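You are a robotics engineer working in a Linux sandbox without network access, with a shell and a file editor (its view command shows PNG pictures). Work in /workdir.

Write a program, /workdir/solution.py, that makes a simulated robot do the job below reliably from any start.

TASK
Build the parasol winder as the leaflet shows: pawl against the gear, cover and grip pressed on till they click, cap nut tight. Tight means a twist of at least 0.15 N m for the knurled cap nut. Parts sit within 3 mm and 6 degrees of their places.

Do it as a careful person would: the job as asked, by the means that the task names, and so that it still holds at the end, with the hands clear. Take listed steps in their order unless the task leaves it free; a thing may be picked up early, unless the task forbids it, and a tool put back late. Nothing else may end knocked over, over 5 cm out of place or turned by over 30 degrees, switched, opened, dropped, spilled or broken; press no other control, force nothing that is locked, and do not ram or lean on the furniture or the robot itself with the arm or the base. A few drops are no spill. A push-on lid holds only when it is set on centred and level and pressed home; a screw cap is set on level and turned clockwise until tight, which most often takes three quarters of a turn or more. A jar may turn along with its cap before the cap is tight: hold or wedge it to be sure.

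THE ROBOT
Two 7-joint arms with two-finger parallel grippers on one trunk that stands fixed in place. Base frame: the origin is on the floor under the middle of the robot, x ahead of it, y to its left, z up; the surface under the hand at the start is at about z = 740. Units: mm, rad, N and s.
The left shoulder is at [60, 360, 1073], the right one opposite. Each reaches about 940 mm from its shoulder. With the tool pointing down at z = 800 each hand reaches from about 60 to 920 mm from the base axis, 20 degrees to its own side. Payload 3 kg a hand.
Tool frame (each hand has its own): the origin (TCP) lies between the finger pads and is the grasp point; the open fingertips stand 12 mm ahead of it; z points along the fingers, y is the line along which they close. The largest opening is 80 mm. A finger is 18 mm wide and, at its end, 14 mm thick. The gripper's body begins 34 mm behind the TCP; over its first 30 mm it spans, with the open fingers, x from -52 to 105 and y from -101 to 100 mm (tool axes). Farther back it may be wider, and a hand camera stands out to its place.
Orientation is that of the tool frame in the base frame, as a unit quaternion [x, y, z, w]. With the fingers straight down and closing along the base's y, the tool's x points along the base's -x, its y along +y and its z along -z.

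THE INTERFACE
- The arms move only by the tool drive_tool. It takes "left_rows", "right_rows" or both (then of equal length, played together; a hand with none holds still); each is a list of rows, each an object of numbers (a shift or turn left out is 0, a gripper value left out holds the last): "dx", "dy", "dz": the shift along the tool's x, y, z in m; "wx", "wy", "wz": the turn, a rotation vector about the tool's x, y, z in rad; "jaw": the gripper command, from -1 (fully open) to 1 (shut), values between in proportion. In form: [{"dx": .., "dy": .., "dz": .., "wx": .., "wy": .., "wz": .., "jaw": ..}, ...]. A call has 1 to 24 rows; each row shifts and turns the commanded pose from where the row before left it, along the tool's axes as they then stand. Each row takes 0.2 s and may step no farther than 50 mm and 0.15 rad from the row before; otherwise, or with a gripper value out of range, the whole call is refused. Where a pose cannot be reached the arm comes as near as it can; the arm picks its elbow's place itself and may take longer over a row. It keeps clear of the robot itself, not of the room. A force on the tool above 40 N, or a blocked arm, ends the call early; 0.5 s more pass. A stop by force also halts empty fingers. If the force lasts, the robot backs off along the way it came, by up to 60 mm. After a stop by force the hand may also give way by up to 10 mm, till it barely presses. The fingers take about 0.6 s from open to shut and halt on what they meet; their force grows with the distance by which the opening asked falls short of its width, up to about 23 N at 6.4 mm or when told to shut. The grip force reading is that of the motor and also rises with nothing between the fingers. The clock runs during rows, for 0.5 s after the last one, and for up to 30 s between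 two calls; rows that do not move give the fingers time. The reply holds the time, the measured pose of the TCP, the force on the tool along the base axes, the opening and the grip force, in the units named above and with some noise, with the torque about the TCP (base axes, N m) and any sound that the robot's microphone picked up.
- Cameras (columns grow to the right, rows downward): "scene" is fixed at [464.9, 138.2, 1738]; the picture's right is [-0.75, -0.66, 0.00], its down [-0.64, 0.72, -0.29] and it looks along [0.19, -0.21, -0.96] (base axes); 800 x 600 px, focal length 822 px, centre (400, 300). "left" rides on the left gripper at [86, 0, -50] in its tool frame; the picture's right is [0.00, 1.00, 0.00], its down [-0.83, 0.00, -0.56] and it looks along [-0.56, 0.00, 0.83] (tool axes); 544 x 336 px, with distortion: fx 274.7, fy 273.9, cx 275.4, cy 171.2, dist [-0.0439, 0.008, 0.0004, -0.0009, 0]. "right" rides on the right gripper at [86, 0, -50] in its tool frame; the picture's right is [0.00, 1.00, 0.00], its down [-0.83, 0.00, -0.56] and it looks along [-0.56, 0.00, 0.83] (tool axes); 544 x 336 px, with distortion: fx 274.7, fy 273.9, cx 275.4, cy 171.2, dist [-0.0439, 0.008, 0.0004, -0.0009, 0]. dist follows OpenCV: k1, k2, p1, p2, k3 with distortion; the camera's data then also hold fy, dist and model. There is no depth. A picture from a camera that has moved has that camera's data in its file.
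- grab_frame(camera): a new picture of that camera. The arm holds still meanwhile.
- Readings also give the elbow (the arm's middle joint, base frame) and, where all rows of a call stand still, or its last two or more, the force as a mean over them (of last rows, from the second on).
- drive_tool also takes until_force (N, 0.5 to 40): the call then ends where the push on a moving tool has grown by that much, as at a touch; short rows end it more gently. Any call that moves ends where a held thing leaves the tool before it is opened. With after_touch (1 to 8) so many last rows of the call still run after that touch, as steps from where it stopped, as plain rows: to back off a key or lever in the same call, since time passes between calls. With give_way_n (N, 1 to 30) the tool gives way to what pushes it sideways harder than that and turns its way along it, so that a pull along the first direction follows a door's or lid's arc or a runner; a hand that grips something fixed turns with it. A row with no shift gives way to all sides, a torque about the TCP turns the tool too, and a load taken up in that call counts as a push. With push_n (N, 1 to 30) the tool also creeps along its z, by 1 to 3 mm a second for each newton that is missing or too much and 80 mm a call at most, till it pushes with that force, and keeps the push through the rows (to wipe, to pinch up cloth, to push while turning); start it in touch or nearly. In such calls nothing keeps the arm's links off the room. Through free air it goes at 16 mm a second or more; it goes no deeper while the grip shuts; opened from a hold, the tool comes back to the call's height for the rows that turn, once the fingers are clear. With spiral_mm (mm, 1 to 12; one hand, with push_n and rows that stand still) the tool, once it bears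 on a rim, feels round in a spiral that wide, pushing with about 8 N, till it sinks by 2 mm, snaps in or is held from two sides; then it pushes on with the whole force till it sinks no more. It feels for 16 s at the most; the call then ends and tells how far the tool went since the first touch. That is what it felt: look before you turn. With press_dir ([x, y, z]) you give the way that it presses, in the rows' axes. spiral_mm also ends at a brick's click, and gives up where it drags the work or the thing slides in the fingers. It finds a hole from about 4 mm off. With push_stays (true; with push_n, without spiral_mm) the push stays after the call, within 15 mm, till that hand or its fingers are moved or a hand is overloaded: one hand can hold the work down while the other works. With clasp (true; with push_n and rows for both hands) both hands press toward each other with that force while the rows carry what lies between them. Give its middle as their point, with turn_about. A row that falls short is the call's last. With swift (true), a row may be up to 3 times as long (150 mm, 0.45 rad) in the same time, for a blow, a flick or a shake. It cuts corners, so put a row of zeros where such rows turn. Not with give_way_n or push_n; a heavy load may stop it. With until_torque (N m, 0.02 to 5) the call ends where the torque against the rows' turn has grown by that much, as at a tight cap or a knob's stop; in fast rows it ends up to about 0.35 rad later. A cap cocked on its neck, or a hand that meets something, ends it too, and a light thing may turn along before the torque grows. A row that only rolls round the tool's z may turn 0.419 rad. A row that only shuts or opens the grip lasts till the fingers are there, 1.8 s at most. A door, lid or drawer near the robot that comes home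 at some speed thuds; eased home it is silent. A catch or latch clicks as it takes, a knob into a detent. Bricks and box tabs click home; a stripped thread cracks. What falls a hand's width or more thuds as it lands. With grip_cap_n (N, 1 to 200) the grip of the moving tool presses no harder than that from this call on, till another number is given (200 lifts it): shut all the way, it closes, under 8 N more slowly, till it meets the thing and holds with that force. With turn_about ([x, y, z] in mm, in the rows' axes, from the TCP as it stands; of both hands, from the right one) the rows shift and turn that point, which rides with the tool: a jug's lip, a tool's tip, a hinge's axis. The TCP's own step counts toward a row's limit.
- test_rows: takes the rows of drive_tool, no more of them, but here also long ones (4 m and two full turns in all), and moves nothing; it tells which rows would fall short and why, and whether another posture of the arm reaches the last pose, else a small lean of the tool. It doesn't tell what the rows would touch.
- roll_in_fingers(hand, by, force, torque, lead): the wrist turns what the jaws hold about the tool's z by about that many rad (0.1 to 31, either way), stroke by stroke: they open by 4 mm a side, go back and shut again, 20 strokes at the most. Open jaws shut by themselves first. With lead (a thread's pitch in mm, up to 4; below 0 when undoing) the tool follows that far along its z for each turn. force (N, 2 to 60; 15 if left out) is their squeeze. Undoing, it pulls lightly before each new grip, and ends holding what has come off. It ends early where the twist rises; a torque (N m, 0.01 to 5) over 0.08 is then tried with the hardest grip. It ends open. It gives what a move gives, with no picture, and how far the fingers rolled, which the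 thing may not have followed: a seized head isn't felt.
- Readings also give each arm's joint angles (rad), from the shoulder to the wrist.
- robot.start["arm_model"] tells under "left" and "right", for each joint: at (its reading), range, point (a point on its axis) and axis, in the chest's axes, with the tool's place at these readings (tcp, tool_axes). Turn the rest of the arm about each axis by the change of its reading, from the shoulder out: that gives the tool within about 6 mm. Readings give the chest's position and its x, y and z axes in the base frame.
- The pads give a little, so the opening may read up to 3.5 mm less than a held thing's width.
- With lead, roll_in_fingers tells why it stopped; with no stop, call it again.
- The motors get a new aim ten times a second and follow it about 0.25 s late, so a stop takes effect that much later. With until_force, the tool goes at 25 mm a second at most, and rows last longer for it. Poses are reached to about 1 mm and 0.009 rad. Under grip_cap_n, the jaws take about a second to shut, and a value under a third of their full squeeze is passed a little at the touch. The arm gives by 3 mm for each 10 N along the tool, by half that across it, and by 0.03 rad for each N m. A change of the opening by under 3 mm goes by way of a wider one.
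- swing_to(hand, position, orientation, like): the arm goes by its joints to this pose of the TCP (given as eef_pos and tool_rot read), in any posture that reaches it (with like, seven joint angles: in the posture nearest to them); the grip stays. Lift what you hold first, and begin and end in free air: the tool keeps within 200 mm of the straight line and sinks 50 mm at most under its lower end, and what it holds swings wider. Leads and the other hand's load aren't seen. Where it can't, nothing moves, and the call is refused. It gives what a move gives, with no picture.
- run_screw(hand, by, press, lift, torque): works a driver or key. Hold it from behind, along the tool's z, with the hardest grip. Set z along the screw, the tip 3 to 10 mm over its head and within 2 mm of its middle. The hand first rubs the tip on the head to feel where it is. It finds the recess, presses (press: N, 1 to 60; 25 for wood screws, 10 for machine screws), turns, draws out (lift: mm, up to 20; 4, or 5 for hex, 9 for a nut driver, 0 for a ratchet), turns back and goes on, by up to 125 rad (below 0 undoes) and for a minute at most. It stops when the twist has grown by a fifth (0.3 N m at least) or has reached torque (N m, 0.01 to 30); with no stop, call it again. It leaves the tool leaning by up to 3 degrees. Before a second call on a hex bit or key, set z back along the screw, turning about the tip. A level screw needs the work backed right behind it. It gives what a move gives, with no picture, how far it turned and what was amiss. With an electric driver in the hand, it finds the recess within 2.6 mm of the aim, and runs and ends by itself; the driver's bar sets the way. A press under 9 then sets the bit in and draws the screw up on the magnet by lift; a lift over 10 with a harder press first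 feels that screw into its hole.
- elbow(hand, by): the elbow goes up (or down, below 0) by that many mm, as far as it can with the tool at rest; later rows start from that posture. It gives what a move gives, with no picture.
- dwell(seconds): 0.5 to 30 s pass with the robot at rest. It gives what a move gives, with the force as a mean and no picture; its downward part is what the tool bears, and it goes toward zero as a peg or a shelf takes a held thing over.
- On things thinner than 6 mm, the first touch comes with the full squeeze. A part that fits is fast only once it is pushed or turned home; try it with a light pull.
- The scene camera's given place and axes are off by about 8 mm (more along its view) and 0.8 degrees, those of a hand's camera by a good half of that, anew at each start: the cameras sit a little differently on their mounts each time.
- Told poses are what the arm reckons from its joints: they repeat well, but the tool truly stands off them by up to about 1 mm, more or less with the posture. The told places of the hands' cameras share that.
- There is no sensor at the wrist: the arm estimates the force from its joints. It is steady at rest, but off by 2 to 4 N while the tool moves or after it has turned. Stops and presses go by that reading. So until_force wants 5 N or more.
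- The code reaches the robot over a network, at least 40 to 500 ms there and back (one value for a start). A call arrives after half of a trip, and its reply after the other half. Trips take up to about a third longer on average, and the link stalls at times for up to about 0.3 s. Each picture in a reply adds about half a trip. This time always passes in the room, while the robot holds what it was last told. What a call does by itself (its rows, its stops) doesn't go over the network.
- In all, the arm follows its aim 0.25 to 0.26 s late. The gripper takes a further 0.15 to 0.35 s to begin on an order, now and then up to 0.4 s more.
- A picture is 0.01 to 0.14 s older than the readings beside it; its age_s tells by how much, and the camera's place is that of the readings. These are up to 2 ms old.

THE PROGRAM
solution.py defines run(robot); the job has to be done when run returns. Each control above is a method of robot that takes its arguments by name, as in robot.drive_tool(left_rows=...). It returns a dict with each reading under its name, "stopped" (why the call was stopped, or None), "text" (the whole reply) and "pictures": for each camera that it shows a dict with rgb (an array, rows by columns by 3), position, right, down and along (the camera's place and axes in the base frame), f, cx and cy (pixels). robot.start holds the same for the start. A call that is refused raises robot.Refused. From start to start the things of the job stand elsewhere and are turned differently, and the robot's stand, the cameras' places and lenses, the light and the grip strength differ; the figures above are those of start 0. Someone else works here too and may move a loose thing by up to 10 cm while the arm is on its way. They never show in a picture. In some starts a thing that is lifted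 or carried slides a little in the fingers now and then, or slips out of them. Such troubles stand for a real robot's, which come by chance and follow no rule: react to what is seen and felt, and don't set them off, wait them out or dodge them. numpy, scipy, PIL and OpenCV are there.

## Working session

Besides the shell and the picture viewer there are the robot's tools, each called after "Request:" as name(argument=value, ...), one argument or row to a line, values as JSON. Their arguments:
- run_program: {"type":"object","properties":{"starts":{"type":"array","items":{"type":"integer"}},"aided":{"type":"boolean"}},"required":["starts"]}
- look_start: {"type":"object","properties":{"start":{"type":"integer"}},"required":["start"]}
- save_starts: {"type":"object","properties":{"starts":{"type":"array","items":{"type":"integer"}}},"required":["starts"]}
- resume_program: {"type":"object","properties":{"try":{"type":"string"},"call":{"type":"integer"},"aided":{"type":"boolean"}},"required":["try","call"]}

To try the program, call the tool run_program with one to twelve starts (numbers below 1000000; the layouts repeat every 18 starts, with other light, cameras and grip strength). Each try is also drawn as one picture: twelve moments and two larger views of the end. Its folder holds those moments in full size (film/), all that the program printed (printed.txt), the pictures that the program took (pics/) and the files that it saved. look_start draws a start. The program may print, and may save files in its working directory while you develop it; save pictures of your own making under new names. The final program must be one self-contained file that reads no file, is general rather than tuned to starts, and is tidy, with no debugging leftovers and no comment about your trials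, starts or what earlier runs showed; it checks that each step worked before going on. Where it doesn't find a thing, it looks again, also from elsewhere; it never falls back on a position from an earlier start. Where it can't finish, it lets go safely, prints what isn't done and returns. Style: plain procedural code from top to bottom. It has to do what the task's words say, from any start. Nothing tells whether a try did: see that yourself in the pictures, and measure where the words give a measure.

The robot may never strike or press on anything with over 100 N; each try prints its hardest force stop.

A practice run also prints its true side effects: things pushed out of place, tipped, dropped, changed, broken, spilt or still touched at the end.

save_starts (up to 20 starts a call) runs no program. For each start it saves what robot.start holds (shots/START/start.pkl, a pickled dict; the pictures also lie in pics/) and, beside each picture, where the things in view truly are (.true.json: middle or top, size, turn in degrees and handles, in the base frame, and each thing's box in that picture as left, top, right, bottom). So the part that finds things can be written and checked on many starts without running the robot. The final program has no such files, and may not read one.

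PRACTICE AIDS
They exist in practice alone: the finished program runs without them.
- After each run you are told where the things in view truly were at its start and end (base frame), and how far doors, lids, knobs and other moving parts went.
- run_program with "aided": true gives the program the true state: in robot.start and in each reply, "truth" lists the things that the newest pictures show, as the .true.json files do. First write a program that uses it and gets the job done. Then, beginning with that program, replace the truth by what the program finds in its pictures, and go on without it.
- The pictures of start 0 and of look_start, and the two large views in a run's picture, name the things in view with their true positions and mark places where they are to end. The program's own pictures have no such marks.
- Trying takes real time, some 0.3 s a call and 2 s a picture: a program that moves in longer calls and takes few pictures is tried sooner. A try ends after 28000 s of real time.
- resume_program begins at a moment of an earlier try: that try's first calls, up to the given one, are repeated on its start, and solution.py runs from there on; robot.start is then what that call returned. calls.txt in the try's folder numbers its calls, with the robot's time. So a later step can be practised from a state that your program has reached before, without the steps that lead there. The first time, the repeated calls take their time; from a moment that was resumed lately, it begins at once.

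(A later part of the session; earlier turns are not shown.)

```bash
cd /workdir; cat dev/p1_geom.py dev/p2_shapes.py dev/p3_vis.py
```

```text
"""Builds the parasol winder: bush, spindle, spool, gear, pawl, spacer, cover, crank, nut, grip.

Lengths are in mm and angles in rad. A pose is a 4x4 matrix. Each part's own frame has its origin
at the foot of its bore, with z up the bore. Parts are found by matching their edges in the
pictures of the hand cameras, which are first calibrated on the housing.
"""
from itertools import product

import cv2
import numpy as np
from scipy import ndimage, spatial
from scipy.spatial.transform import Rotation

# ---------------------------------------------------------------- poses

UP = np.array([0.0, 0.0, 1.0])
inv = np.linalg.inv
norm = np.linalg.norm


def frame(place=(0, 0, 0), axes=np.eye(3)):
    pose = np.eye(4)
    pose[:3, :3], pose[:3, 3] = axes, place
    return pose


def shift(x=0.0, y=0.0, z=0.0):
    return frame((x, y, z))


def turn(x=0.0, y=0.0, z=0.0):
    return frame(axes=cv2.Rodrigues(np.array([x, y, z], float))[0])


def turn_of(pose):
    return Rotation.from_matrix(pose[:3, :3]).as_rotvec()


def carry(pose, points):
    return np.asarray(points, float) @ pose[:3, :3].T + pose[:3, 3]


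def about(point, motion):
    return shift(*point) @ motion @ inv(shift(*point))


def yaw_of(pose):
    return np.arctan2(pose[1, 0], pose[0, 0])


def tilt_of(pose):
    return np.arccos(np.clip(pose[2, 2], -1, 1))


def wrap(angle, period=2 * np.pi):
    return (angle + period / 2) % period - period / 2


def between(a, b, share):
    axes = (a @ turn(*(share * turn_of(inv(a) @ b))))[:3, :3]
    return frame(a[:3, 3] + share * (b[:3, 3] - a[:3, 3]), axes)


# ---------------------------------------------------------------- shapes

def ring(radius, corners=36, x=0.0, y=0.0, start=0.0):
    angle = start + np.arange(corners) * 2 * np.pi / corners
    return np.c_[x + radius * np.cos(angle), y + radius * np.sin(angle)]


def slab(length, width, x=0.0, y=0.0):
    return np.array([[1, 1], [-1, 1], [-1, -1], [1, -1]]) * [length / 2, width / 2] + [x, y]


def star(*rings):
    return np.stack(rings, 1).reshape(-1, 2)


def cells_of(shape, points):
    cell = np.rint((points[..., :2] - shape["corner"]) / shape["grain"]).astype(int)
    return cell[..., 1].clip(0, shape["top"].shape[0] - 1), cell[..., 0].clip(0, shape["top"].shape[1] - 1)


def inside(shape, points):
    cells = cells_of(shape, points)
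    return (points[..., 2] > shape["bottom"][cells]) & (points[..., 2] < shape["top"][cells])


def prism_edges(outline, low, high, side, spacing):
    """Rows of: point, tangent, the normals of the two faces that meet there, and 1 if they meet smoothly."""
    rows = []
    along = np.c_[np.roll(outline, -1, 0) - outline, np.zeros(len(outline))]
    length = norm(along, axis=1)
    along /= length[:, None]
    outward = side * np.cross(along, UP)
    for i, corner in enumerate(outline):
        count = max(1, round(length[i] / spacing))
        for share in (np.arange(count) + 0.5) / count:
            point = corner + share * length[i] * along[i, :2]
            rows.append([*point, high, *along[i], *outward[i], *UP, 0])
            rows.append([*point, low, *along[i], *outward[i], *-UP, 0])
        count = round((high - low) / spacing) if side > 0 else 0
        for share in (np.arange(count) + 0.5) / max(count, 1):
            smooth = outward[i] @ outward[i - 1] > 0.8
            rows.append([*corner, low + share * (high - low), *UP, *outward[i], *outward[i - 1], smooth])
    return rows


def build_shape(solids, holes=(), spacing=1.2, grain=0.2):
    """A thing made of upright prisms (outline, low, high): its height maps, edge points and sparser skin points."""
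    corners = np.vstack([np.c_[outline, np.full(len(outline), z)] for outline, *levels in solids for z in levels])
    corner = corners[:, :2].min(0) - 2
    size = np.ceil((corners[:, :2].max(0) + 2 - corner) / grain).astype(int)[::-1]
    bottom, top = np.full(size, 1e3), np.full(size, -1e3)
    rows = []
    for side, prisms in ((1, solids), (-1, holes)):
        for outline, low, high in prisms:
            cells = np.rint((outline - corner) / grain * 16).astype(np.int32)
            area = cv2.fillPoly(np.zeros(size, np.uint8), [cells], 1, shift=4) > 0
            if side > 0:
                bottom[area], top[area] = np.minimum(bottom[area], low), np.maximum(top[area], high)
            elif high < top[area].max():
                bottom[area] = high
            else:
                top[area] = low
            rows += prism_edges(outline, low, high, side, spacing)
    shape = {"corner": corner, "grain": grain, "bottom": bottom, "top": top, "solids": solids, "corners": corners,
             "middle": (corners.min(0) + corners.max(0)) / 2, "span": norm(np.ptp(corners, axis=0))}
    rows = np.array(rows)
    level = rows[:, 5] == 0
    beside = rows[:, :3] + 2 * grain * (rows[:, 6:9] + np.where(level, -1, 1)[:, None] * rows[:, 9:12])
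    shape["edges"] = rows = rows[~inside(shape, beside)]
    shape["skin"] = rows[np.unique(rows[:, :3] // 4, axis=0, return_index=True)[1], :3]
    return shape


def barrelled(shape, heights, swell):
    """Widens a round shape by a factor that changes with the height, and rounds off its top."""
    for points in (shape["edges"], shape["skin"]):
        points[:, :2] *= np.interp(points[:, 2], heights, swell)[:, None]
    shape["edges"][shape["edges"][:, 2] == heights[-1], 12] = 1
    return shape


HEX_BORE = ring(6.65, 6)
SHAPES = {
    "bush": build_shape([(ring(8), 0, 11.7), (ring(12.1), 11.7, 18.6)], [(ring(5.3), 0, 18.6)]),
    "spindle": build_shape([(ring(4.9, 20), 0, 16), (ring(11.1), 16, 19), (ring(6.35, 6), 19, 74),
                            (ring(3.8, 20), 74, 83.2)]),
    "spool": build_shape([(ring(19.1, 90), 0, 2.2), (ring(17, 90), 2.2, 15.6), (ring(19.1, 90), 15.6, 18)],
                         [(HEX_BORE, 0, 18)]),
    "gear": build_shape([(star(ring(17.7, 12, start=-0.105), ring(20.45, 12)), 0, 8)], [(HEX_BORE, 0, 8)]),
    "pawl": build_shape([(ring(7), 0, 8.7), (np.array([[22.5, 1.3], [3.4, 5.5], [3.4, -5.5], [22.5, -1.3]]), 0, 8.7)],
                        [(ring(3.25, 20), 0, 8.7)]),
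    "spacer": build_shape([(ring(11.6), 0, 13.6)], [(ring(6.8), 0, 13.6)]),
    "cover": build_shape([(slab(109.4, 57.4, 18), 0, 42.6)], [(ring(12.5), 39, 42.6)], 2.0, 0.3),
    "crank": build_shape([(ring(12), 0, 16), (slab(52, 13, 34), 0, 9.7), (ring(9, 30, 60.3), 0, 10),
                          (ring(4.05, 20, 60.3), 10, 27.2)], [(HEX_BORE, 0, 16)]),
    "nut": build_shape([(star(ring(12.1, 10, start=-0.314), ring(13.4, 10, start=-0.07), ring(13.4, 10, start=0.07)),
                         0, 10.2), (ring(10.7), 10.2, 13.8)], [(ring(4.3, 20), 0, 9)]),
    "grip": barrelled(build_shape([(ring(10.2), 0, 37.2)], [(ring(4.45, 20), 0, 20)]),
                      (0, 12, 24, 35, 37.2), (1.06, 1.135, 1.135, 1.09, 1)),
    "housing": build_shape(
        [(slab(200, 110), 0, 11.8), (slab(110, 58), 11.8, 56), (ring(8.1, 30, 20, 11), 56, 85.4),
         (ring(2.9, 20, 20, 11), 85.4, 94.5), (ring(2, 12, 15.6, -6), 56, 92.5)]
        + [(ring(5.7, 6, x, y, np.pi / 6), 11.8, 14.8) for x in (-86.6, 86.6) for y in (-43.4, 43.4)],
        [(ring(8.3, 36, -18), 44, 56)], 3.0, 0.3),
    "pole": build_shape([(slab(210, 39), 12, 43), (slab(210, 26), 12, 52), (slab(108, 56), 12, 59),
                         (slab(32, 62, 78), 12, 30), (slab(32, 62, -78), 12, 30)], (), 4.0, 0.5),
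    "blocks": build_shape([(slab(30, 30, -160, -40), 0, 20), (slab(30, 30, 160, -40), 0, 20)], (), 3.0, 0.5),
    "board": build_shape([(slab(600, 250, 0, 35), -10.6, 0)], (), 4.0, 0.5),
    "mat": build_shape([(slab(594, 244, 0, 35), -0.1, 0)], (), 4.0, 0.5),
    "leaflet": build_shape([(slab(420, 297, 0, 154.5), 0, 0.1), (slab(124, 68.5, 118, 52.8), 0, 0.1)], (), 6.0, 1.0),
}
FIXED = ("housing", "pole", "blocks", "board")
ORDER = ("bush", "spindle", "spool", "gear", "pawl", "spacer", "cover", "crank", "nut", "grip")
TABLE_HEIGHT = 740.0
BOARD_THICKNESS = 10.6
LEAFLET_SLOPE = 1.05

# How many times a part looks the same in a full turn about its bore; 0 for round ones.
FOLDS = {"bush": 0, "spindle": 6, "spool": 6, "gear": 6, "pawl": 1,
         "spacer": 0, "cover": 1, "crank": 1, "nut": 10, "grip": 0}
# The turns in which a toppled part comes to rest.
LYING, FLIPPED = turn(x=np.pi / 2), turn(x=np.pi)
TOPPLED = {"bush": [turn(x=1.23), FLIPPED], "spindle": [turn(x=1.67)], "spool": [LYING],
           "gear": [LYING @ turn(z=0.26), FLIPPED], "pawl": [LYING @ turn(z=-0.26)], "spacer": [LYING],
           "cover": [LYING @ turn(z=side * np.pi / 2) for side in range(4)] + [FLIPPED],
           "crank": [turn(y=0.05) @ LYING, turn(y=0.05) @ LYING.T, turn(y=-0.15) @ FLIPPED],
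           "nut": [LYING, FLIPPED], "grip": [LYING, FLIPPED]}
# Warmth, greenness and brightness against the grey table.
COLOURS = {"cover": (0.3, 0.05, 0.05), "spool": (-0.78, -0.02, -0.35), "gear": (1.15, 0.33, -0.55),
           "pawl": (1.05, -0.35, -0.5), "crank": (0.22, -0.03, -0.7), "nut": (0, 0, -0.95), "bush": (0.09, 0.02, 0.17),
           "spindle": (0.02, 0.03, -0.35), "grip": (-0.01, 0, -0.12), "spacer": (0.02, 0.02, -0.3)}
HAND_SHADOW = np.array([0.05, 0, -0.22])


def finger_boxes(width):
    """Both fingers as boxes (low corner, high corner) in the tool frame."""
    boxes = np.array([[(-9, 0, -8), (9, 14, 12)], [(-10, 6, -19), (10, 21, -8)], [(-11, 11, -38), (11, 27, -19)]], float)
    boxes[:, :, 1] += width / 2
    return np.vstack([boxes, np.sort(boxes * [1, -1, 1], axis=1)])


def box_corners(boxes):
    picks = np.array(list(np.ndindex(2, 2, 2)))
    return boxes[:, picks, np.arange(3)]


# ---------------------------------------------------------------- pictures and edge matching

CAMERA = frame((86.3, -0.5, -50.8), Rotation.from_rotvec((-0.4686, -0.4678, 1.5207)).as_matrix())


def make_view(picture, width, mount):
    """A hand camera's picture, made ready for edge matching; the fingers hide what lies outside the width."""
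    axes = np.array([picture["right"], picture["down"], picture["along"]]).T
    rgb = cv2.GaussianBlur(np.asarray(picture["rgb"], np.float32), (0, 0), 0.8)
    tone = np.log(rgb + 40)
    slope = np.dstack([cv2.Scharr(tone, cv2.CV_32F, 1, 0), cv2.Scharr(tone, cv2.CV_32F, 0, 1)]) / 32
    view = {"rgb": rgb, "slope": slope, "grain": float(np.percentile(norm(slope, axis=2), 35)) + 0.005,
            "told": frame(picture["position"], Rotation.from_matrix(axes).as_matrix()), "width": width,
            "focal": np.array([picture["f"], picture.get("fy", picture["f"])]),
            "centre": np.array([picture["cx"], picture["cy"]]), "dist": picture.get("dist", np.zeros(5))}
    return mounted(view, mount)


def mounted(view, mount):
    """Sets a view's camera pose, where mount is the true camera in the told one's frame, and masks the fingers."""
    view["pose"] = view["told"] @ mount
    view["tool"] = view["told"] @ inv(CAMERA)
    fingers = silhouette(view, carry(view["tool"], box_corners(finger_boxes(view["width"]))), 3)
    view["free"] = np.pad(1 - fingers[3:-3, 3:-3], 3)
    return view


def silhouette(view, bodies, margin=0):
    """The pixels that convex bodies, each given by its corners, cover."""
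    mask = np.zeros(view["rgb"].shape[:2], np.uint8)
    for corners in bodies:
        corners = corners[carry(inv(view["pose"]), corners)[:, 2] > 20]
        if len(corners):
            cv2.fillConvexPoly(mask, cv2.convexHull(np.rint(project(view, corners)).astype(np.int32)), 1)
    return cv2.dilate(mask, np.ones((2 * margin + 1, 2 * margin + 1), np.uint8))


def bodies_of(name, pose):
    return [carry(pose, np.c_[np.vstack([outline, outline]), np.repeat((low, high), len(outline))])
            for outline, low, high in SHAPES[name]["solids"]]


def project(view, points):
    local = (points - view["pose"][:3, 3]) @ view["pose"][:3, :3]
    x, y = np.moveaxis(np.clip(local[..., :2] / np.maximum(local[..., 2:], 1), -3, 3), -1, 0)
    k1, k2, p1, p2 = view["dist"][:4]
    r2 = x * x + y * y
    scale = 1 + r2 * (k1 + k2 * r2)
    bent = np.stack([x * scale + 2 * p1 * x * y + p2 * (r2 + 2 * x * x),
                     y * scale + 2 * p2 * x * y + p1 * (r2 + 2 * y * y)], -1)
    return bent * view["focal"] + view["centre"]


def sample(image, pixels, how=cv2.INTER_LINEAR):
    pixels = np.asarray(pixels, np.float32)
    if pixels.size == 0:
        return np.zeros(pixels.shape[:-1] + image.shape[2:], image.dtype)
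    values = cv2.remap(image, pixels.reshape(len(pixels), -1, 2), None, how)
    return values.reshape(pixels.shape[:-1] + image.shape[2:])


def hidden(shape, points, eye):
    ray = eye - points
    ray /= norm(ray, axis=1)[:, None]
    steps = np.geomspace(3 * shape["grain"], shape["span"], 36)
    return inside(shape, points[:, None] + steps[:, None] * ray[:, None]).any(1)


def seen_edges(view, shape, pose, others=(), every=1):
    """The edge points of a shape that a view shows: places, pixels, normals in the picture, on the outline or not."""
    eye = carry(inv(pose), view["pose"][:3, 3])
    rows = shape["edges"]
    ray = eye - rows[:, :3]
    first, second = (ray * rows[:, 6:9]).sum(1) > 0, (ray * rows[:, 9:12]).sum(1) > 0
    outline = first != second
    keep = np.flatnonzero(outline | (first & (rows[:, 12] == 0)))[::every]
    rows, outline = rows[keep], outline[keep]
    lifted = rows[:, :3] + 1.5 * shape["grain"] * (rows[:, 6:9] + rows[:, 9:12])
    points = carry(pose, rows[:, :3])
    pixels = project(view, points)
    keep = ~hidden(shape, lifted, eye) & (sample(view["free"], pixels, cv2.INTER_NEAREST) > 0)
    for other, place in others:
        keep &= ~hidden(other, carry(inv(place), points + UP), carry(inv(place), view["pose"][:3, 3]))
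    along = project(view, carry(pose, rows[:, :3] + 0.2 * rows[:, 3:6])) - pixels
    length = norm(along, axis=1)
    keep &= length > 0.04 * view["focal"][0] / norm(eye)
    normal = along[:, ::-1] * [1, -1] / np.maximum(length, 1e-9)[:, None]
    return points[keep], pixels[keep], normal[keep], outline[keep]


def edge_strength(view, pixels, normal):
    """How clearly an edge runs across each normal, in units of the picture's grain."""
    slope = sample(view["slope"], pixels)
    nx, ny = normal[:, None, :1], normal[:, None, 1:]
    across = norm(slope[..., :3] * nx + slope[..., 3:] * ny, axis=-1)
    along = norm(slope[..., :3] * ny - slope[..., 3:] * nx, axis=-1)
    return np.maximum(across - along, 0) / view["grain"], across


def match_edges(view, shape, pose, reach, others=()):
    """For each seen edge point: place, pixels per mm of its motion, offset to the picture's edge, weight."""
    points, pixels, normal, outline = seen_edges(view, shape, pose, others)
    offsets = np.arange(-reach - 0.5, reach + 0.75, 0.5)
    strength, across = edge_strength(view, pixels[:, None] + offsets[:, None] * normal[:, None], normal)
    across = ndimage.gaussian_filter1d(across, 0.8, axis=1, mode="nearest")
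    peak = (across[:, 1:-1] >= across[:, :-2]) & (across[:, 1:-1] > across[:, 2:])
    merit = peak * np.sqrt(strength[:, 1:-1]) * np.exp(-(offsets[1:-1] / reach) ** 2)
    each, best = np.arange(len(points)), merit.argmax(1) + 1
    before, at, after = (across[each, best + k] for k in (-1, 0, 1))
    offset = offsets[best] + 0.25 * np.clip((after - before) / np.maximum(2 * at - before - after, 1e-9), -1, 1)
    clear = strength[each, best] ** 2 * peak[each, best - 1]
    gain = np.stack([((project(view, points + step) - pixels) * normal).sum(1) for step in np.eye(3) / 10], 1) * 10
    return points, gain, offset, clear / (clear + 4) * np.where(outline, 1, 0.6) / (1 + (3 * offset / reach) ** 2) ** 2


def edge_maps(view):
    """For eight directions, how clearly an edge runs across that direction at or next to each pixel."""
    if "maps" not in view:
        across = [norm(view["slope"][..., :3] * np.cos(angle) + view["slope"][..., 3:] * np.sin(angle), axis=2)
                  for angle in np.arange(8, dtype=np.float32) * np.pi / 8]
        clear = (np.maximum(np.array(across) - np.roll(across, 4, 0), 0) / view["grain"]) ** 2
        view["maps"] = np.array([cv2.GaussianBlur(255 * view["free"] * c / (c + 4), (0, 0), 0.7) for c in clear], np.uint8)
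    return view["maps"]


def sweep(views, shape, pose, offsets, others=(), every=3):
    """How well a shape's edges match, from 0 to 1, when its pose is shifted by each of the offsets."""
    total, count = np.zeros(len(offsets)), 30.0 / every
    shifts = np.c_[offsets, np.ones(len(offsets))].astype(np.float32)
    for view in views:
        points, pixels, normal, outline = seen_edges(view, shape, pose, others, every)
        gain = project(view, points[:, None] + np.eye(3)) - pixels[:, None]
        maps, weight = edge_maps(view), np.where(outline, 1, 0.4).astype(np.float32)
        pixels[:, 1] += np.rint(np.arctan2(normal[:, 1], normal[:, 0]) * 8 / np.pi) % 8 * maps.shape[1]
        moved = shifts @ np.concatenate([gain, pixels[:, None]], 1, dtype=np.float32)
        total += weight @ sample(maps.reshape(-1, maps.shape[2]), moved, cv2.INTER_NEAREST)
        count += weight.sum()
    return total / count / 255


def best_shift(views, shape, tries, others=(), every=3):
    """For poses, each with its offsets: the score and the pose at the best offset, sorted from the best."""
    found = []
    for pose, offsets in tries:
        scores = sweep(views, shape, pose, offsets, others, every)
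        found.append((scores.max(), shift(*offsets[scores.argmax()]) @ pose))
    return sorted(found, key=lambda entry: -entry[0])


def grid(reach_x, reach_y, step):
    x, y = np.meshgrid(*(step * np.arange(-(reach // step), reach // step + 1) for reach in (reach_x, reach_y)))
    return np.c_[x.ravel(), y.ravel(), np.zeros(x.size)]


def refine(views, shape, pose, spread, reaches=(4, 4, 3, 2, 2), others=(), axes=np.eye(3)):
    """Fits a pose to the edges; spread is how far it may be off along and about the given axes."""
    stiffness, moved = np.diag(1 / np.square(spread)), np.zeros(6)
    for reach in reaches:
        middle = carry(pose, shape["middle"])
        normal, push = stiffness.copy(), -stiffness @ moved
        for view in views:
            points, gain, offset, weight = match_edges(view, shape, pose, reach, others)
            rows = np.c_[gain @ axes, np.cross(points - middle, gain) @ axes]
            normal += rows.T @ (rows * weight[:, None])
            push += rows.T @ (weight * offset)
        step = np.linalg.solve(normal, push)
        moved += step
        pose = shift(*(axes @ step[:3])) @ about(middle, turn(*(axes @ step[3:]))) @ pose
    return pose


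def agreement(views, shape, pose, others=()):
    """The share of a shape's seen edges that lie right on edges of the pictures."""
    weights = np.concatenate([match_edges(view, shape, pose, 4, others)[3] for view in views] + [np.zeros(15)])
    return float(weights.mean())
```

```bash
cd /workdir; cat dev/p4_move.py dev/p5_find.py
```

```text
# ---------------------------------------------------------------- arms

HANDS = {"left": 1, "right": -1}
OTHER = {"left": "right", "right": "left"}
DOWN = turn(y=np.pi)
STILL = {"dx": 0.0}
world = {}


def require(condition, trouble):
    if not condition:
        raise RuntimeError(trouble)


def command(name, **arguments):
    """Calls the robot, keeps its newest readings, and notes the sounds of clips that take or give."""
    try:
        reply = getattr(world["robot"], name)(**arguments)
    except world["robot"].Refused as refusal:
        raise RuntimeError(f"{name} was refused ({refusal})") from refusal
    if "left_eef_pos" in reply:
        world["reply"] = reply
    sounds = " ".join(line for line in reply["text"].splitlines() if line.startswith("heard"))
    if "snap" in sounds:
        world["clicked"].add(world["pressed"])
    if "pop" in sounds:
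        world["clicked"].discard("cover")
    return reply


def reading(hand, name):
    return np.array(world["reply"][f"{hand}_{name}"], float)


def tool(hand):
    return frame(reading(hand, "eef_pos"), Rotation.from_quat(reading(hand, "tool_rot")).as_matrix())


def hand_pose(place, yaw=0.0, pitch=0.0):
    """Fingers down; at yaw 0 the camera is on the robot's side, and a pitch above 0 raises it."""
    return shift(*place) @ turn(z=yaw) @ turn(y=pitch) @ DOWN


def arm_state(hand, joints):
    """The tool's pose at these joint angles, and its motion for each joint."""
    model = world["robot"].start["arm_model"][hand]
    pose = frame(world["robot"].start["chest position"], np.transpose(world["robot"].start["chest axes"]))
    axes, points = [], []
    for point, axis, angle in zip(np.array(model["point"]), np.array(model["axis"]), joints - model["at"]):
        axes.append(pose[:3, :3] @ axis)
        points.append(carry(pose, point))
        link = turn(*(axis * angle))
        link[:3, 3] = point - link[:3, :3] @ point
        pose = pose @ link
    pose = pose @ frame(model["tcp"], np.transpose(model["tool_axes"]))
    return pose, np.c_[np.cross(axes, pose[:3, 3] - points) / 400, axes].T


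def bearing(hand, pose):
    x, y, _ = pose[:3, 3] - world["robot"].start["arm_model"][hand]["point"][0]
    return np.arctan2(y, x)


def wrist_yaw(hand, pose):
    """The tool's turn about the vertical, counted within the range of the last joint."""
    axes = pose @ DOWN
    yaw = np.arctan2(axes[1, 0] - axes[0, 1], axes[0, 0] + axes[1, 1])
    middle = bearing(hand, pose) - HANDS[hand] * np.pi / 4
    return middle + wrap(yaw - middle)


def posture(hand, pose):
    """Joint angles, elbow up, that reach a pose, and how far they stay from their limits (below 0: no reach)."""
    low, high = np.transpose(world["robot"].start["arm_model"][hand]["range"])
    low[3] = max(low[3], 0.5)
    side, towards = HANDS[hand], bearing(hand, pose)
    joints = np.array([-side * towards, 0.5, 0, 1.9, 0, 0.75, side * (wrist_yaw(hand, pose) - towards)])
    ease = np.array([1, 1, 0.3, 1, 1, 1, 1])
    for _ in range(25):
        reached, motion = arm_state(hand, joints)
        error = np.r_[(pose[:3, 3] - reached[:3, 3]) / 400, turn_of(pose @ inv(reached))]
        if norm(error) < 0.002:
            return joints, min((joints - low).min(), (high - joints).min())
        step = ease * (motion.T @ np.linalg.solve((motion * ease) @ motion.T + 0.002 * np.eye(6), error))
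        joints = np.clip(joints + step / max(1, 2 * norm(step)), low, high)
    return joints, -1.0


def glide(hand, start, goal, step, spin):
    """Poses from start to goal in even steps, turning the way that the wrist can."""
    yaws = [wrist_yaw(hand, pose) for pose in (start, goal)]
    first, last = (pose @ turn(z=yaw) for pose, yaw in zip((start, goal), yaws))
    angle = abs(yaws[1] - yaws[0]) + norm(turn_of(inv(first) @ last))
    count = int(np.ceil(max(norm(goal[:3, 3] - start[:3, 3]) / step, angle / spin, 1e-6)))
    return [between(first, last, share) @ turn(z=-np.interp(share, (0, 1), yaws))
            for share in np.arange(1, count + 1) / count]


def rows_of(poses):
    rows = []
    for before, after in zip(poses, poses[1:]):
        step = inv(before) @ after
        values = np.r_[step[:3, 3] / 1000, turn_of(step)].tolist()
        rows.append(dict(zip(("dx", "dy", "dz", "wx", "wy", "wz"), values)))
    return rows


def route(hand, goals, step=40.0, spin=0.14):
    poses = [world["aim"][hand]]
    for goal in goals:
        poses += glide(hand, poses[-1], goal, step, spin)
    return rows_of(poses)


def drive(hand, rows, **options):
    return command("drive_tool", **{f"{hand}_rows": rows}, **options)


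def go(hand, *goals, step=40.0, spin=0.14, **options):
    """Moves through the poses. Rows count from the commanded pose, which is not told, so it is tracked here."""
    start = world["aim"][hand]
    rows = route(hand, goals, step, spin) + ([] if options else [STILL])
    for first in range(0, len(rows), 24):
        reply = drive(hand, rows[first:first + 24], **options)
        if reply["stopped"]:
            break
    miss = inv(goals[-1]) @ tool(hand)
    arrived = not reply["stopped"] and norm(miss[:3, 3]) < 4 and norm(turn_of(miss)) < 0.03
    trust = 0.25 + min(0.5, norm(goals[-1][:3, 3] - start[:3, 3]) / 400)
    world["aim"][hand] = between(goals[-1], tool(hand), trust) if arrived else tool(hand)
    return arrived


def swing(hand, goal):
    """Moves the empty hand by its joints, in stages; unlike rows, this keeps the elbow up and off the walls."""
    for pose in glide(hand, world["aim"][hand], goal, 220, 1.6):
        joints, margin = posture(hand, pose)
        try:
            require(margin > 0, "no posture")
            reply = command("swing_to", hand=hand, position=pose[:3, 3].tolist(), like=joints.tolist(),
                            orientation=Rotation.from_matrix(pose[:3, :3]).as_quat().tolist())
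        except RuntimeError:
            if not go(hand, pose, step=30):
                return False
            continue
        arrived = not reply["stopped"] and norm(tool(hand)[:3, 3] - pose[:3, 3]) < 4
        world["aim"][hand] = pose if arrived else tool(hand)
        if reply["stopped"]:
            return False
    return True


def rest(seconds=0.5):
    return command("dwell", seconds=seconds)


def open_to(hand, width, **options):
    drive(hand, [{"jaw": float(np.clip(1 - width / 40, -1, 1))}], **options)
    return float(reading(hand, "gripper_width"))


def at_height(pose, z):
    return shift(z=z - pose[2, 3]) @ pose


# ---------------------------------------------------------------- finding things

def hues(rgb):
    """Log colour as warmth, greenness and brightness."""
    return np.log(rgb + 8) @ np.array([[1, 0, -1], [-0.5, 1, -0.5], [1 / 3, 1 / 3, 1 / 3]], np.float32).T


def table_grid(step):
    x, y = np.meshgrid(np.arange(290.0, 1000, step), np.arange(-520.0, 520, step), indexing="ij")
    return np.dstack([x, y, np.full(x.shape, TABLE_HEIGHT + BOARD_THICKNESS)])


def table_hue(views):
    """The hue that one camera gives the grey table, which fills most of the survey pictures."""
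    return np.median([hues(view["rgb"][:200:4, ::4]) for view in views], axis=(0, 1, 2))


def find_board(views):
    """The housing's rough pose, from the green mat around it; None if no such mat shows."""
    cells = table_grid(3)
    green, seen = np.zeros(cells.shape[:2]), np.zeros(cells.shape[:2])
    for view in views:
        pixels = project(view, cells)
        hue = hues(sample(cv2.blur(view["rgb"], (3, 3)), pixels)) - world["grey"][view["hand"]]
        free = sample(view["free"], pixels, cv2.INTER_NEAREST) * (pixels[..., 1] < 225)
        green += free * (hue[..., 1] > 0.09) * (abs(hue[..., 0]) < 0.35)
        seen += free
    labels, count = ndimage.label(ndimage.binary_opening(green > 0.4 * seen + 0.1, iterations=2))
    if count == 0:
        return None
    mat = cells[labels == np.bincount(labels.ravel())[1:].argmax() + 1]
    middle, size, angle = cv2.minAreaRect(mat[:, :2].astype(np.float32))
    if abs(max(size) - 595) > 40 or abs(min(size) - 245) > 30:
        return None
    board = shift(*middle, mat[0, 2]) @ turn(z=np.radians(angle + 90 * (size[0] < size[1])))
    poses = [board @ turn(z=yaw) @ shift(y=-35) for yaw in (0, np.pi)]
    return min(poses, key=lambda pose: (green / (seen + 0.1))[
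        (abs(carry(inv(pose), cells)[..., :2]) < (100, 55)).all(-1)].mean())


def calibrate(views, housing):
    """One camera's mount and the housing's pose from views all round it, and how well they match."""
    shape, pole = SHAPES["housing"], SHAPES["pole"]
    seen = []
    for view in views:
        tries = [(housing @ turn(z=yaw), (grid(22, 22, 1) + depth * UP) @ view["pose"][:3, :3].T)
                 for yaw in np.linspace(-0.03, 0.03, 5) for depth in range(-15, 16, 3)]
        _, pose = best_shift([view], shape, tries, [(pole, housing)], 2)[0]
        pose = refine([view], shape, pose, (5, 5, 5, 0.02, 0.02, 0.03), (6, 6, 6, 5, 5, 4, 4, 3), [(pole, pose)])
        seen.append(inv(view["pose"]) @ pose)
    mount, play = np.eye(4), np.zeros((len(views), 6))
    spread = np.r_[(20, 20, 20, 0.05, 0.05, 0.05, 20, 20, 20, 0.05), np.tile((0.2,) * 3 + (0.0007,) * 3, len(views))]
    for reach in (0, 0, 0, 5, 5, 4, 4, 3, 3, 2, 2):
        normal, push = np.diag(spread ** -2), -np.r_[np.zeros(10), play.ravel()] * spread ** -2
        for i, view in enumerate(views):
            camera = mounted(view, mount @ shift(*play[i, :3]) @ turn(*play[i, 3:]))["pose"]
            pose = housing if reach else camera @ seen[i]
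            points, gain, offset, weight = match_edges(view, shape, pose, reach or 2, [(pole, pose)])
            offset = offset + ((points - carry(housing @ inv(pose), points)) * gain).sum(1)
            rows = np.zeros((len(points), len(spread)))
            rows[:, :6] = -np.c_[gain @ camera[:3, :3], np.cross(points - camera[:3, 3], gain) @ camera[:3, :3]]
            rows[:, 6:10] = np.c_[gain, np.cross(points - housing[:3, 3], gain)[:, 2]]
            rows[:, 10 + 6 * i:16 + 6 * i] = rows[:, :6]
            normal += rows.T @ (rows * weight[:, None])
            push += rows.T @ (weight * offset)
        step = np.linalg.solve(normal, push)
        mount = mount @ shift(*step[:3]) @ turn(*step[3:6])
        housing = shift(*step[6:9]) @ housing @ turn(z=step[9])
        play += step[10:].reshape(-1, 6)
    return mount, housing, min(agreement([mounted(view, mount)], shape, housing, [(pole, housing)]) for view in views)


def find_leaflet(views):
    """The pose of the leaflet that leans behind the board, or None."""
    shape, housing = SHAPES["leaflet"], world["poses"]["housing"]
    offsets = grid(24, 14, 2) @ housing[:3, :3].T
    views = sorted(views, key=lambda view: -view["pose"][:3, 3] @ housing[:3, 1])[:6]
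    tries = [(housing @ shift(x, 215 + y, -BOARD_THICKNESS) @ turn(z=yaw) @ turn(x=LEAFLET_SLOPE), offsets)
             for x, y, _ in grid(4, 2, 1) * [50, 28, 0] for yaw in np.radians((-4, -2, 0, 2, 4))]
    score, pose = best_shift(views, shape, tries)[0]
    return refine(views, shape, pose, (5, 5, 0.1, 0.001, 0.001, 0.03)) if score > 0.3 else None


def without_board_edges(view):
    """Mutes the long edges of board and housing, which would lend support to wrong poses of a part beside them."""
    across = np.zeros(view["rgb"].shape[:2] + (2,), np.float32)
    for name in ("board", "mat", "housing"):
        _, pixels, normals, _ = seen_edges(view, SHAPES[name], world["poses"]["board"])
        for pixel, normal in zip(pixels, normals):
            ends = np.rint(pixel + np.outer((-5, 5), normal[::-1] * (1, -1))).astype(int).tolist()
            cv2.line(across, *ends, normal.tolist(), 5)
    nx, ny, slope = across[..., :1], across[..., 1:], view["slope"]
    along = norm(slope[..., :3] * ny - slope[..., 3:] * nx, axis=2)
    slope[norm(slope[..., :3] * nx + slope[..., 3:] * ny, axis=2) > 4 * along] *= 0.05
    view.pop("maps", None)
    return view


def beyond_board(points):
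    """How far points lie outside the board's two pairs of edges; below 0 within."""
    return abs(carry(inv(world["poses"]["board"]), points)[..., :2] - (0, 35)) - (300, 125)


def ground(points):
    return world["poses"]["board"][2, 3] - BOARD_THICKNESS * (beyond_board(points).max(-1) > 0)


def support(name, points):
    """The height, at each point, of whatever a part may lie on there."""
    heights = ground(points)
    for other, pose in world["poses"].items():
        if other != name and tilt_of(pose) < 0.1:
            shape = SHAPES[other]
            heights = np.maximum(heights, pose[2, 3] + shape["top"][cells_of(shape, carry(inv(pose), points))])
    return heights


def set_down(name, axes, place, height):
    """A part's pose with these axes, its middle over the place and its lowest point at the height."""
    x, y, _ = place - carry(axes, SHAPES[name]["middle"])
    return shift(x, y, height - carry(axes, SHAPES[name]["corners"])[:, 2].min()) @ axes


def rest_turns(name, step, toppled):
    """The turns in which a part can rest, and whether it then leans on a step of up to that height."""
    shape, board = SHAPES[name], world["poses"]["board"]
    for rest in [np.eye(4)] + TOPPLED[name] * toppled:
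        size = np.ptp(carry(rest, shape["corners"])[:, :2], axis=0)
        folds = (FOLDS[name] or 360) if abs(rest[2, 2]) > 0.999 else 1
        for yaw in np.arange(0, 2 * np.pi / folds, 7 / size.max()):
            yield turn(z=yaw) @ rest, False
            for lean in np.arange(0, np.arcsin(min(0.75, 2 * step / size.min())), 7 / size.max())[1:]:
                for axis in (*board[:3, :2].T, *-board[:3, :2].T):
                    yield turn(*(lean * axis)) @ turn(z=yaw) @ rest, True


def rest_poses(name, place, reach, toppled):
    """Poses of a part over a place, each with the offsets at which it rests steadily on what is there.

    In a wide search, a long part may also lie with only one of its ends near the place.
    """
    shape, size = SHAPES[name], int(reach + SHAPES[name]["span"])
    heights = support(name, place + grid(size, size, 1)).reshape(2 * size + 1, -1)
    heights = ndimage.minimum_filter(heights, 5, output=np.float32)
    offsets, corner, stride = grid(reach, reach, 3), place - size, (1, len(heights), 0)
    for axes, leaning in rest_turns(name, np.ptp(heights), toppled):
        lies_long = name in ("spindle", "grip") and reach > 10 and abs(axes[2, 2]) < 0.5
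        for end in (-0.9, 0, 0.9) if lies_long else (0,):
            pose = set_down(name, axes, place + end * shape["middle"][2] * axes[:3, 2], 0)
            points = carry(pose, shape["skin"]).astype(np.float32)
            under = heights.take(np.add.outer(*(np.rint(steps).astype(int) @ stride for steps in (offsets, points - corner))))
            lifts = (under - points[:, 2]).max(1, keepdims=True)
            touching = under - points[:, 2] > lifts - 3.2
            sides = (points[:, :2] - points[:, :2].mean(0)) @ ring(1, 8).T > -3
            steady = (touching.astype(float) @ sides).all(1)
            if leaning:
                steady &= under.max(1, where=touching, initial=0) > under.min(1, where=touching, initial=1e4) + 4
            while steady.any():
                level = lifts[steady].min()
                group = steady & (lifts[:, 0] < level + 6)
                steady &= ~group
                unsure = leaning or level > world["poses"]["board"][2, 3] + 3
                fine = np.vstack([grid(1, 1, 1) - sink * UP for sink in ((0, 1.5, 3) if unsure else (0,))])
                yield shift(z=level) @ pose, ((offsets + (lifts - level) * UP)[group, None] + fine).reshape(-1, 3)


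def things_but(name, place, reach=160):
    """Shape and pose of the known things that may hide a place."""
    return [(SHAPES[other], pose) for other, pose in world["poses"].items()
            if other not in (name, "board", "leaflet")
            and norm(carry(pose, SHAPES[other]["corners"]) - place, axis=1).min() < reach]


def search(views, name, place, reach, toppled, shadow=0, guesses=()):
    """The pose near a place in which a part matches the views best, and how well."""
    shape, others = SHAPES[name], things_but(name, place, 60)
    if 0 < beyond_board(place).max() < 30:
        others.append((SHAPES["board"], shift(z=-0.5) @ world["poses"]["board"]))
    tried = best_shift(views, shape, rest_poses(name, place, reach, toppled))
    tried[5:] = [entry for entry in tried[5:] if tilt_of(entry[1]) < 0.01][:3]
    fits = [(0.0, shift(*place))]
    for _, pose in tried + best_shift(views, shape, [(guess, grid(reach, reach, 1)) for guess in guesses]):
        slack = 0.003 if tilt_of(pose) < 0.01 else 0.1
        pose = refine(views, shape, pose, (3, 3, 1, slack, slack, 0.2), (5, 4, 4, 3, 3, 2), others)
        fits.append((agreement(views, shape, pose, others) - 0.3 * slack, pose))
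    score, pose = max(fits, key=lambda entry: entry[0])
    return score * colour_fit(name, colour_of(views, name, pose) - shadow) ** 0.3, pose


def colour_fit(name, hue):
    leeway = np.array([0.09, 0.06, 0.3]) + 0.25 * np.abs(COLOURS[name]) * (1, 1, 0)
    return np.exp(-0.5 * (((hue - COLOURS[name]) / leeway) ** 2).sum(-1))


def colour_of(views, name, pose):
    covered = [hues(view["rgb"][silhouette(view, bodies_of(name, pose)) * view["free"] > 0])
               - world["grey"][view["hand"]] for view in views]
    return np.median(np.vstack(covered + [np.full(3, 9)]), axis=0)


def merit_map(views, name, cells, masked):
    """How much each cell shows the part's colour and, but for the plain cover, edges that run all ways."""
    bodies = [body for other in masked for body in bodies_of(other, world["poses"][other])]
    merit, seen = np.zeros(cells.shape[:2]), np.full(cells.shape[:2], 0.5)
    for view in views:
        unknown = view["free"] * (1 - silhouette(view, bodies, 3))
        fit = cv2.blur(unknown * colour_fit(name, hues(view["rgb"]) - world["grey"][view["hand"]]), (13, 13))
        if name != "cover":
            edges = np.array([cv2.blur(edge * unknown, (17, 17)) for edge in edge_maps(view)], np.float32) / 255
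            fit *= (edges[:4] * edges[4:]).mean(0)
        pixels = project(view, cells)
        merit += sample(fit * unknown, pixels)
        seen += sample(unknown, pixels, cv2.INTER_NEAREST)
    merit = ndimage.gaussian_filter(merit / seen, np.ptp(SHAPES[name]["corners"][:, 0]) / 9)
    return merit * (beyond_board(cells) < (170, 220)).all(-1)


def likely_places(views, name):
    """Places that look like a part: on the board and the table, and on the winder where they did not at first."""
    low, high, known = table_grid(3), table_grid(3), set(world["poses"]) - {name, "board"}
    above = min(SHAPES[name]["middle"][2] * 1.3, 25)
    low[..., 2], high[..., 2] = ground(low) + above, support(name, high) + above
    on_ground = merit_map(views, name, low, known)
    on_top = merit_map(views, name, high, known - {*FIXED, "cover"})
    first_heights, at_first = world["first_sight"].setdefault(name, (high[..., 2], ndimage.maximum_filter(on_top, 3)))
    on_top -= at_first * (abs(high[..., 2] - first_heights) < 5)
    on_top *= ndimage.maximum_filter(high[..., 2] > low[..., 2] + 5, 11)
    places, least = [], 0.1 * max(on_ground.max(), on_top.max())
    for cells, merit, count in ((low, on_ground, 6), (high, on_top, 4)):
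        peaks = (merit == ndimage.maximum_filter(merit, 7)) & (merit > least)
        places += sorted(np.c_[-merit[peaks], cells[peaks]].tolist())[:count]
    return [np.array(place[1:]) for place in sorted(places)]


def best_views(views, name, place):
    """The nearest views that show a place."""
    def shows(view):
        blocked = any(hidden(shape, carry(inv(pose), [place]), carry(inv(pose), view["pose"][:3, 3]))[0]
                      for shape, pose in things_but(name, place, 80))
        return not blocked and sample(view["free"], project(view, place + grid(8, 8, 8)), cv2.INTER_NEAREST).all()
    return sorted(filter(shows, views), key=lambda view: norm(view["pose"][:3, 3] - place))[:4]


def detect(views, name, toppled):
    """The scores and poses of a part's best matches anywhere in the views, the best first."""
    matches = []
    for place in likely_places(views, name):
        near = best_views(views, name, place)
        if len(near) > 1:
            matches.append(search(near, name, place, 8 + SHAPES[name]["span"] // 7, toppled))
            if matches[-1][0] > (0.5 if name in ("spindle", "grip", "spacer") else 0.38):
                break
    return sorted(matches, key=lambda match: -match[0])


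def turned_as_its_bore(views, spool):
    """The round spool's pose, turned so that the corners of its bore lie where the views are darkest."""
    points = carry(spool, np.c_[ring(6.2, 120), np.full(120, 18)])
    tone = sum(np.log(sample(view["rgb"], project(view, points))[:, 2] + 10) for view in views)
    return spool @ turn(z=np.angle(-tone @ np.exp(1j * np.pi * np.arange(120) / 10)) / 6)


def hole_contrast(views, cover):
    """How much the cover's hole stands out from the face round it; middling if no view shows that face."""
    points = carry(cover, np.c_[np.vstack([ring(7, 12), ring(17, 12)]), np.full(24, 42.6)])
    seen = [hues(sample(view["rgb"], project(view, points))) for view in views
            if carry(inv(cover), view["pose"][:3, 3])[2] > 80]
    return np.mean([norm(hue[:12] - hue[12:], axis=1) for hue in seen]) if seen else 0.4


def turned_as_its_hole(views, cover):
    """Of the four poses in which the cover has the same outline, the one that has its hole where it shows."""
    turns = [about(SHAPES["cover"]["middle"], turn(*axis)) for axis in np.pi * np.eye(4)[:, :3]]
    return max((cover @ half_turn for half_turn in turns), key=lambda pose: hole_contrast(views, pose))


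def pose_in_hand(view, name, held):
    """Where a held part is in the tool frame; it may have slid or turned between the pads."""
    shape, axes, pads = SHAPES[name], view["tool"][:3, :3], (0, 0, 6)
    slides = grid(7, 7, 0.5)[:, [0, 2, 1]]
    best = 0
    for pitch in np.linspace(-0.2, 0.2, 9):
        for yaw in np.linspace(-0.48, 0.48, 25) if name in ("pawl", "crank") else (-0.04, 0, 0.04):
            pose = view["tool"] @ about(pads, turn(y=pitch)) @ held @ turn(z=yaw)
            scores = sweep([view], shape, pose, slides @ axes.T, every=1)
            scores *= 1 - 0.03 * norm(slides, axis=1) - abs(pitch)
            if scores.max() >= best:
                best, found = scores.max(), shift(*(axes @ slides[scores.argmax()])) @ pose
    found = refine([view], shape, found, (0.4, 0.5, 0.3, 0.005, 0.01, 0.04), (6, 5, 4, 4, 3, 2), axes=axes)
    return inv(view["tool"]) @ found


def pose_on_winder(views, name, seat):
    """A part's pose at or above its seat, and how well it matches the views."""
    shape, others = SHAPES[name], things_but(name, seat[:3, 3])
    heights = np.arange(-3.0, SEATS[name][1] + 4)[:, None] * UP
    yaws = np.linspace(-0.5, 0.5, 21) if FOLDS[name] and name != "spool" else [0]
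    _, pose = best_shift(views, shape, [(seat @ turn(z=yaw), heights) for yaw in yaws], others, 1)[0]
    pose = refine(views, shape, pose, (1, 1, 1, 0.02, 0.02, 0.1), (6, 6, 5, 4, 3, 2), others)
    return agreement(views, shape, pose, others), pose
```

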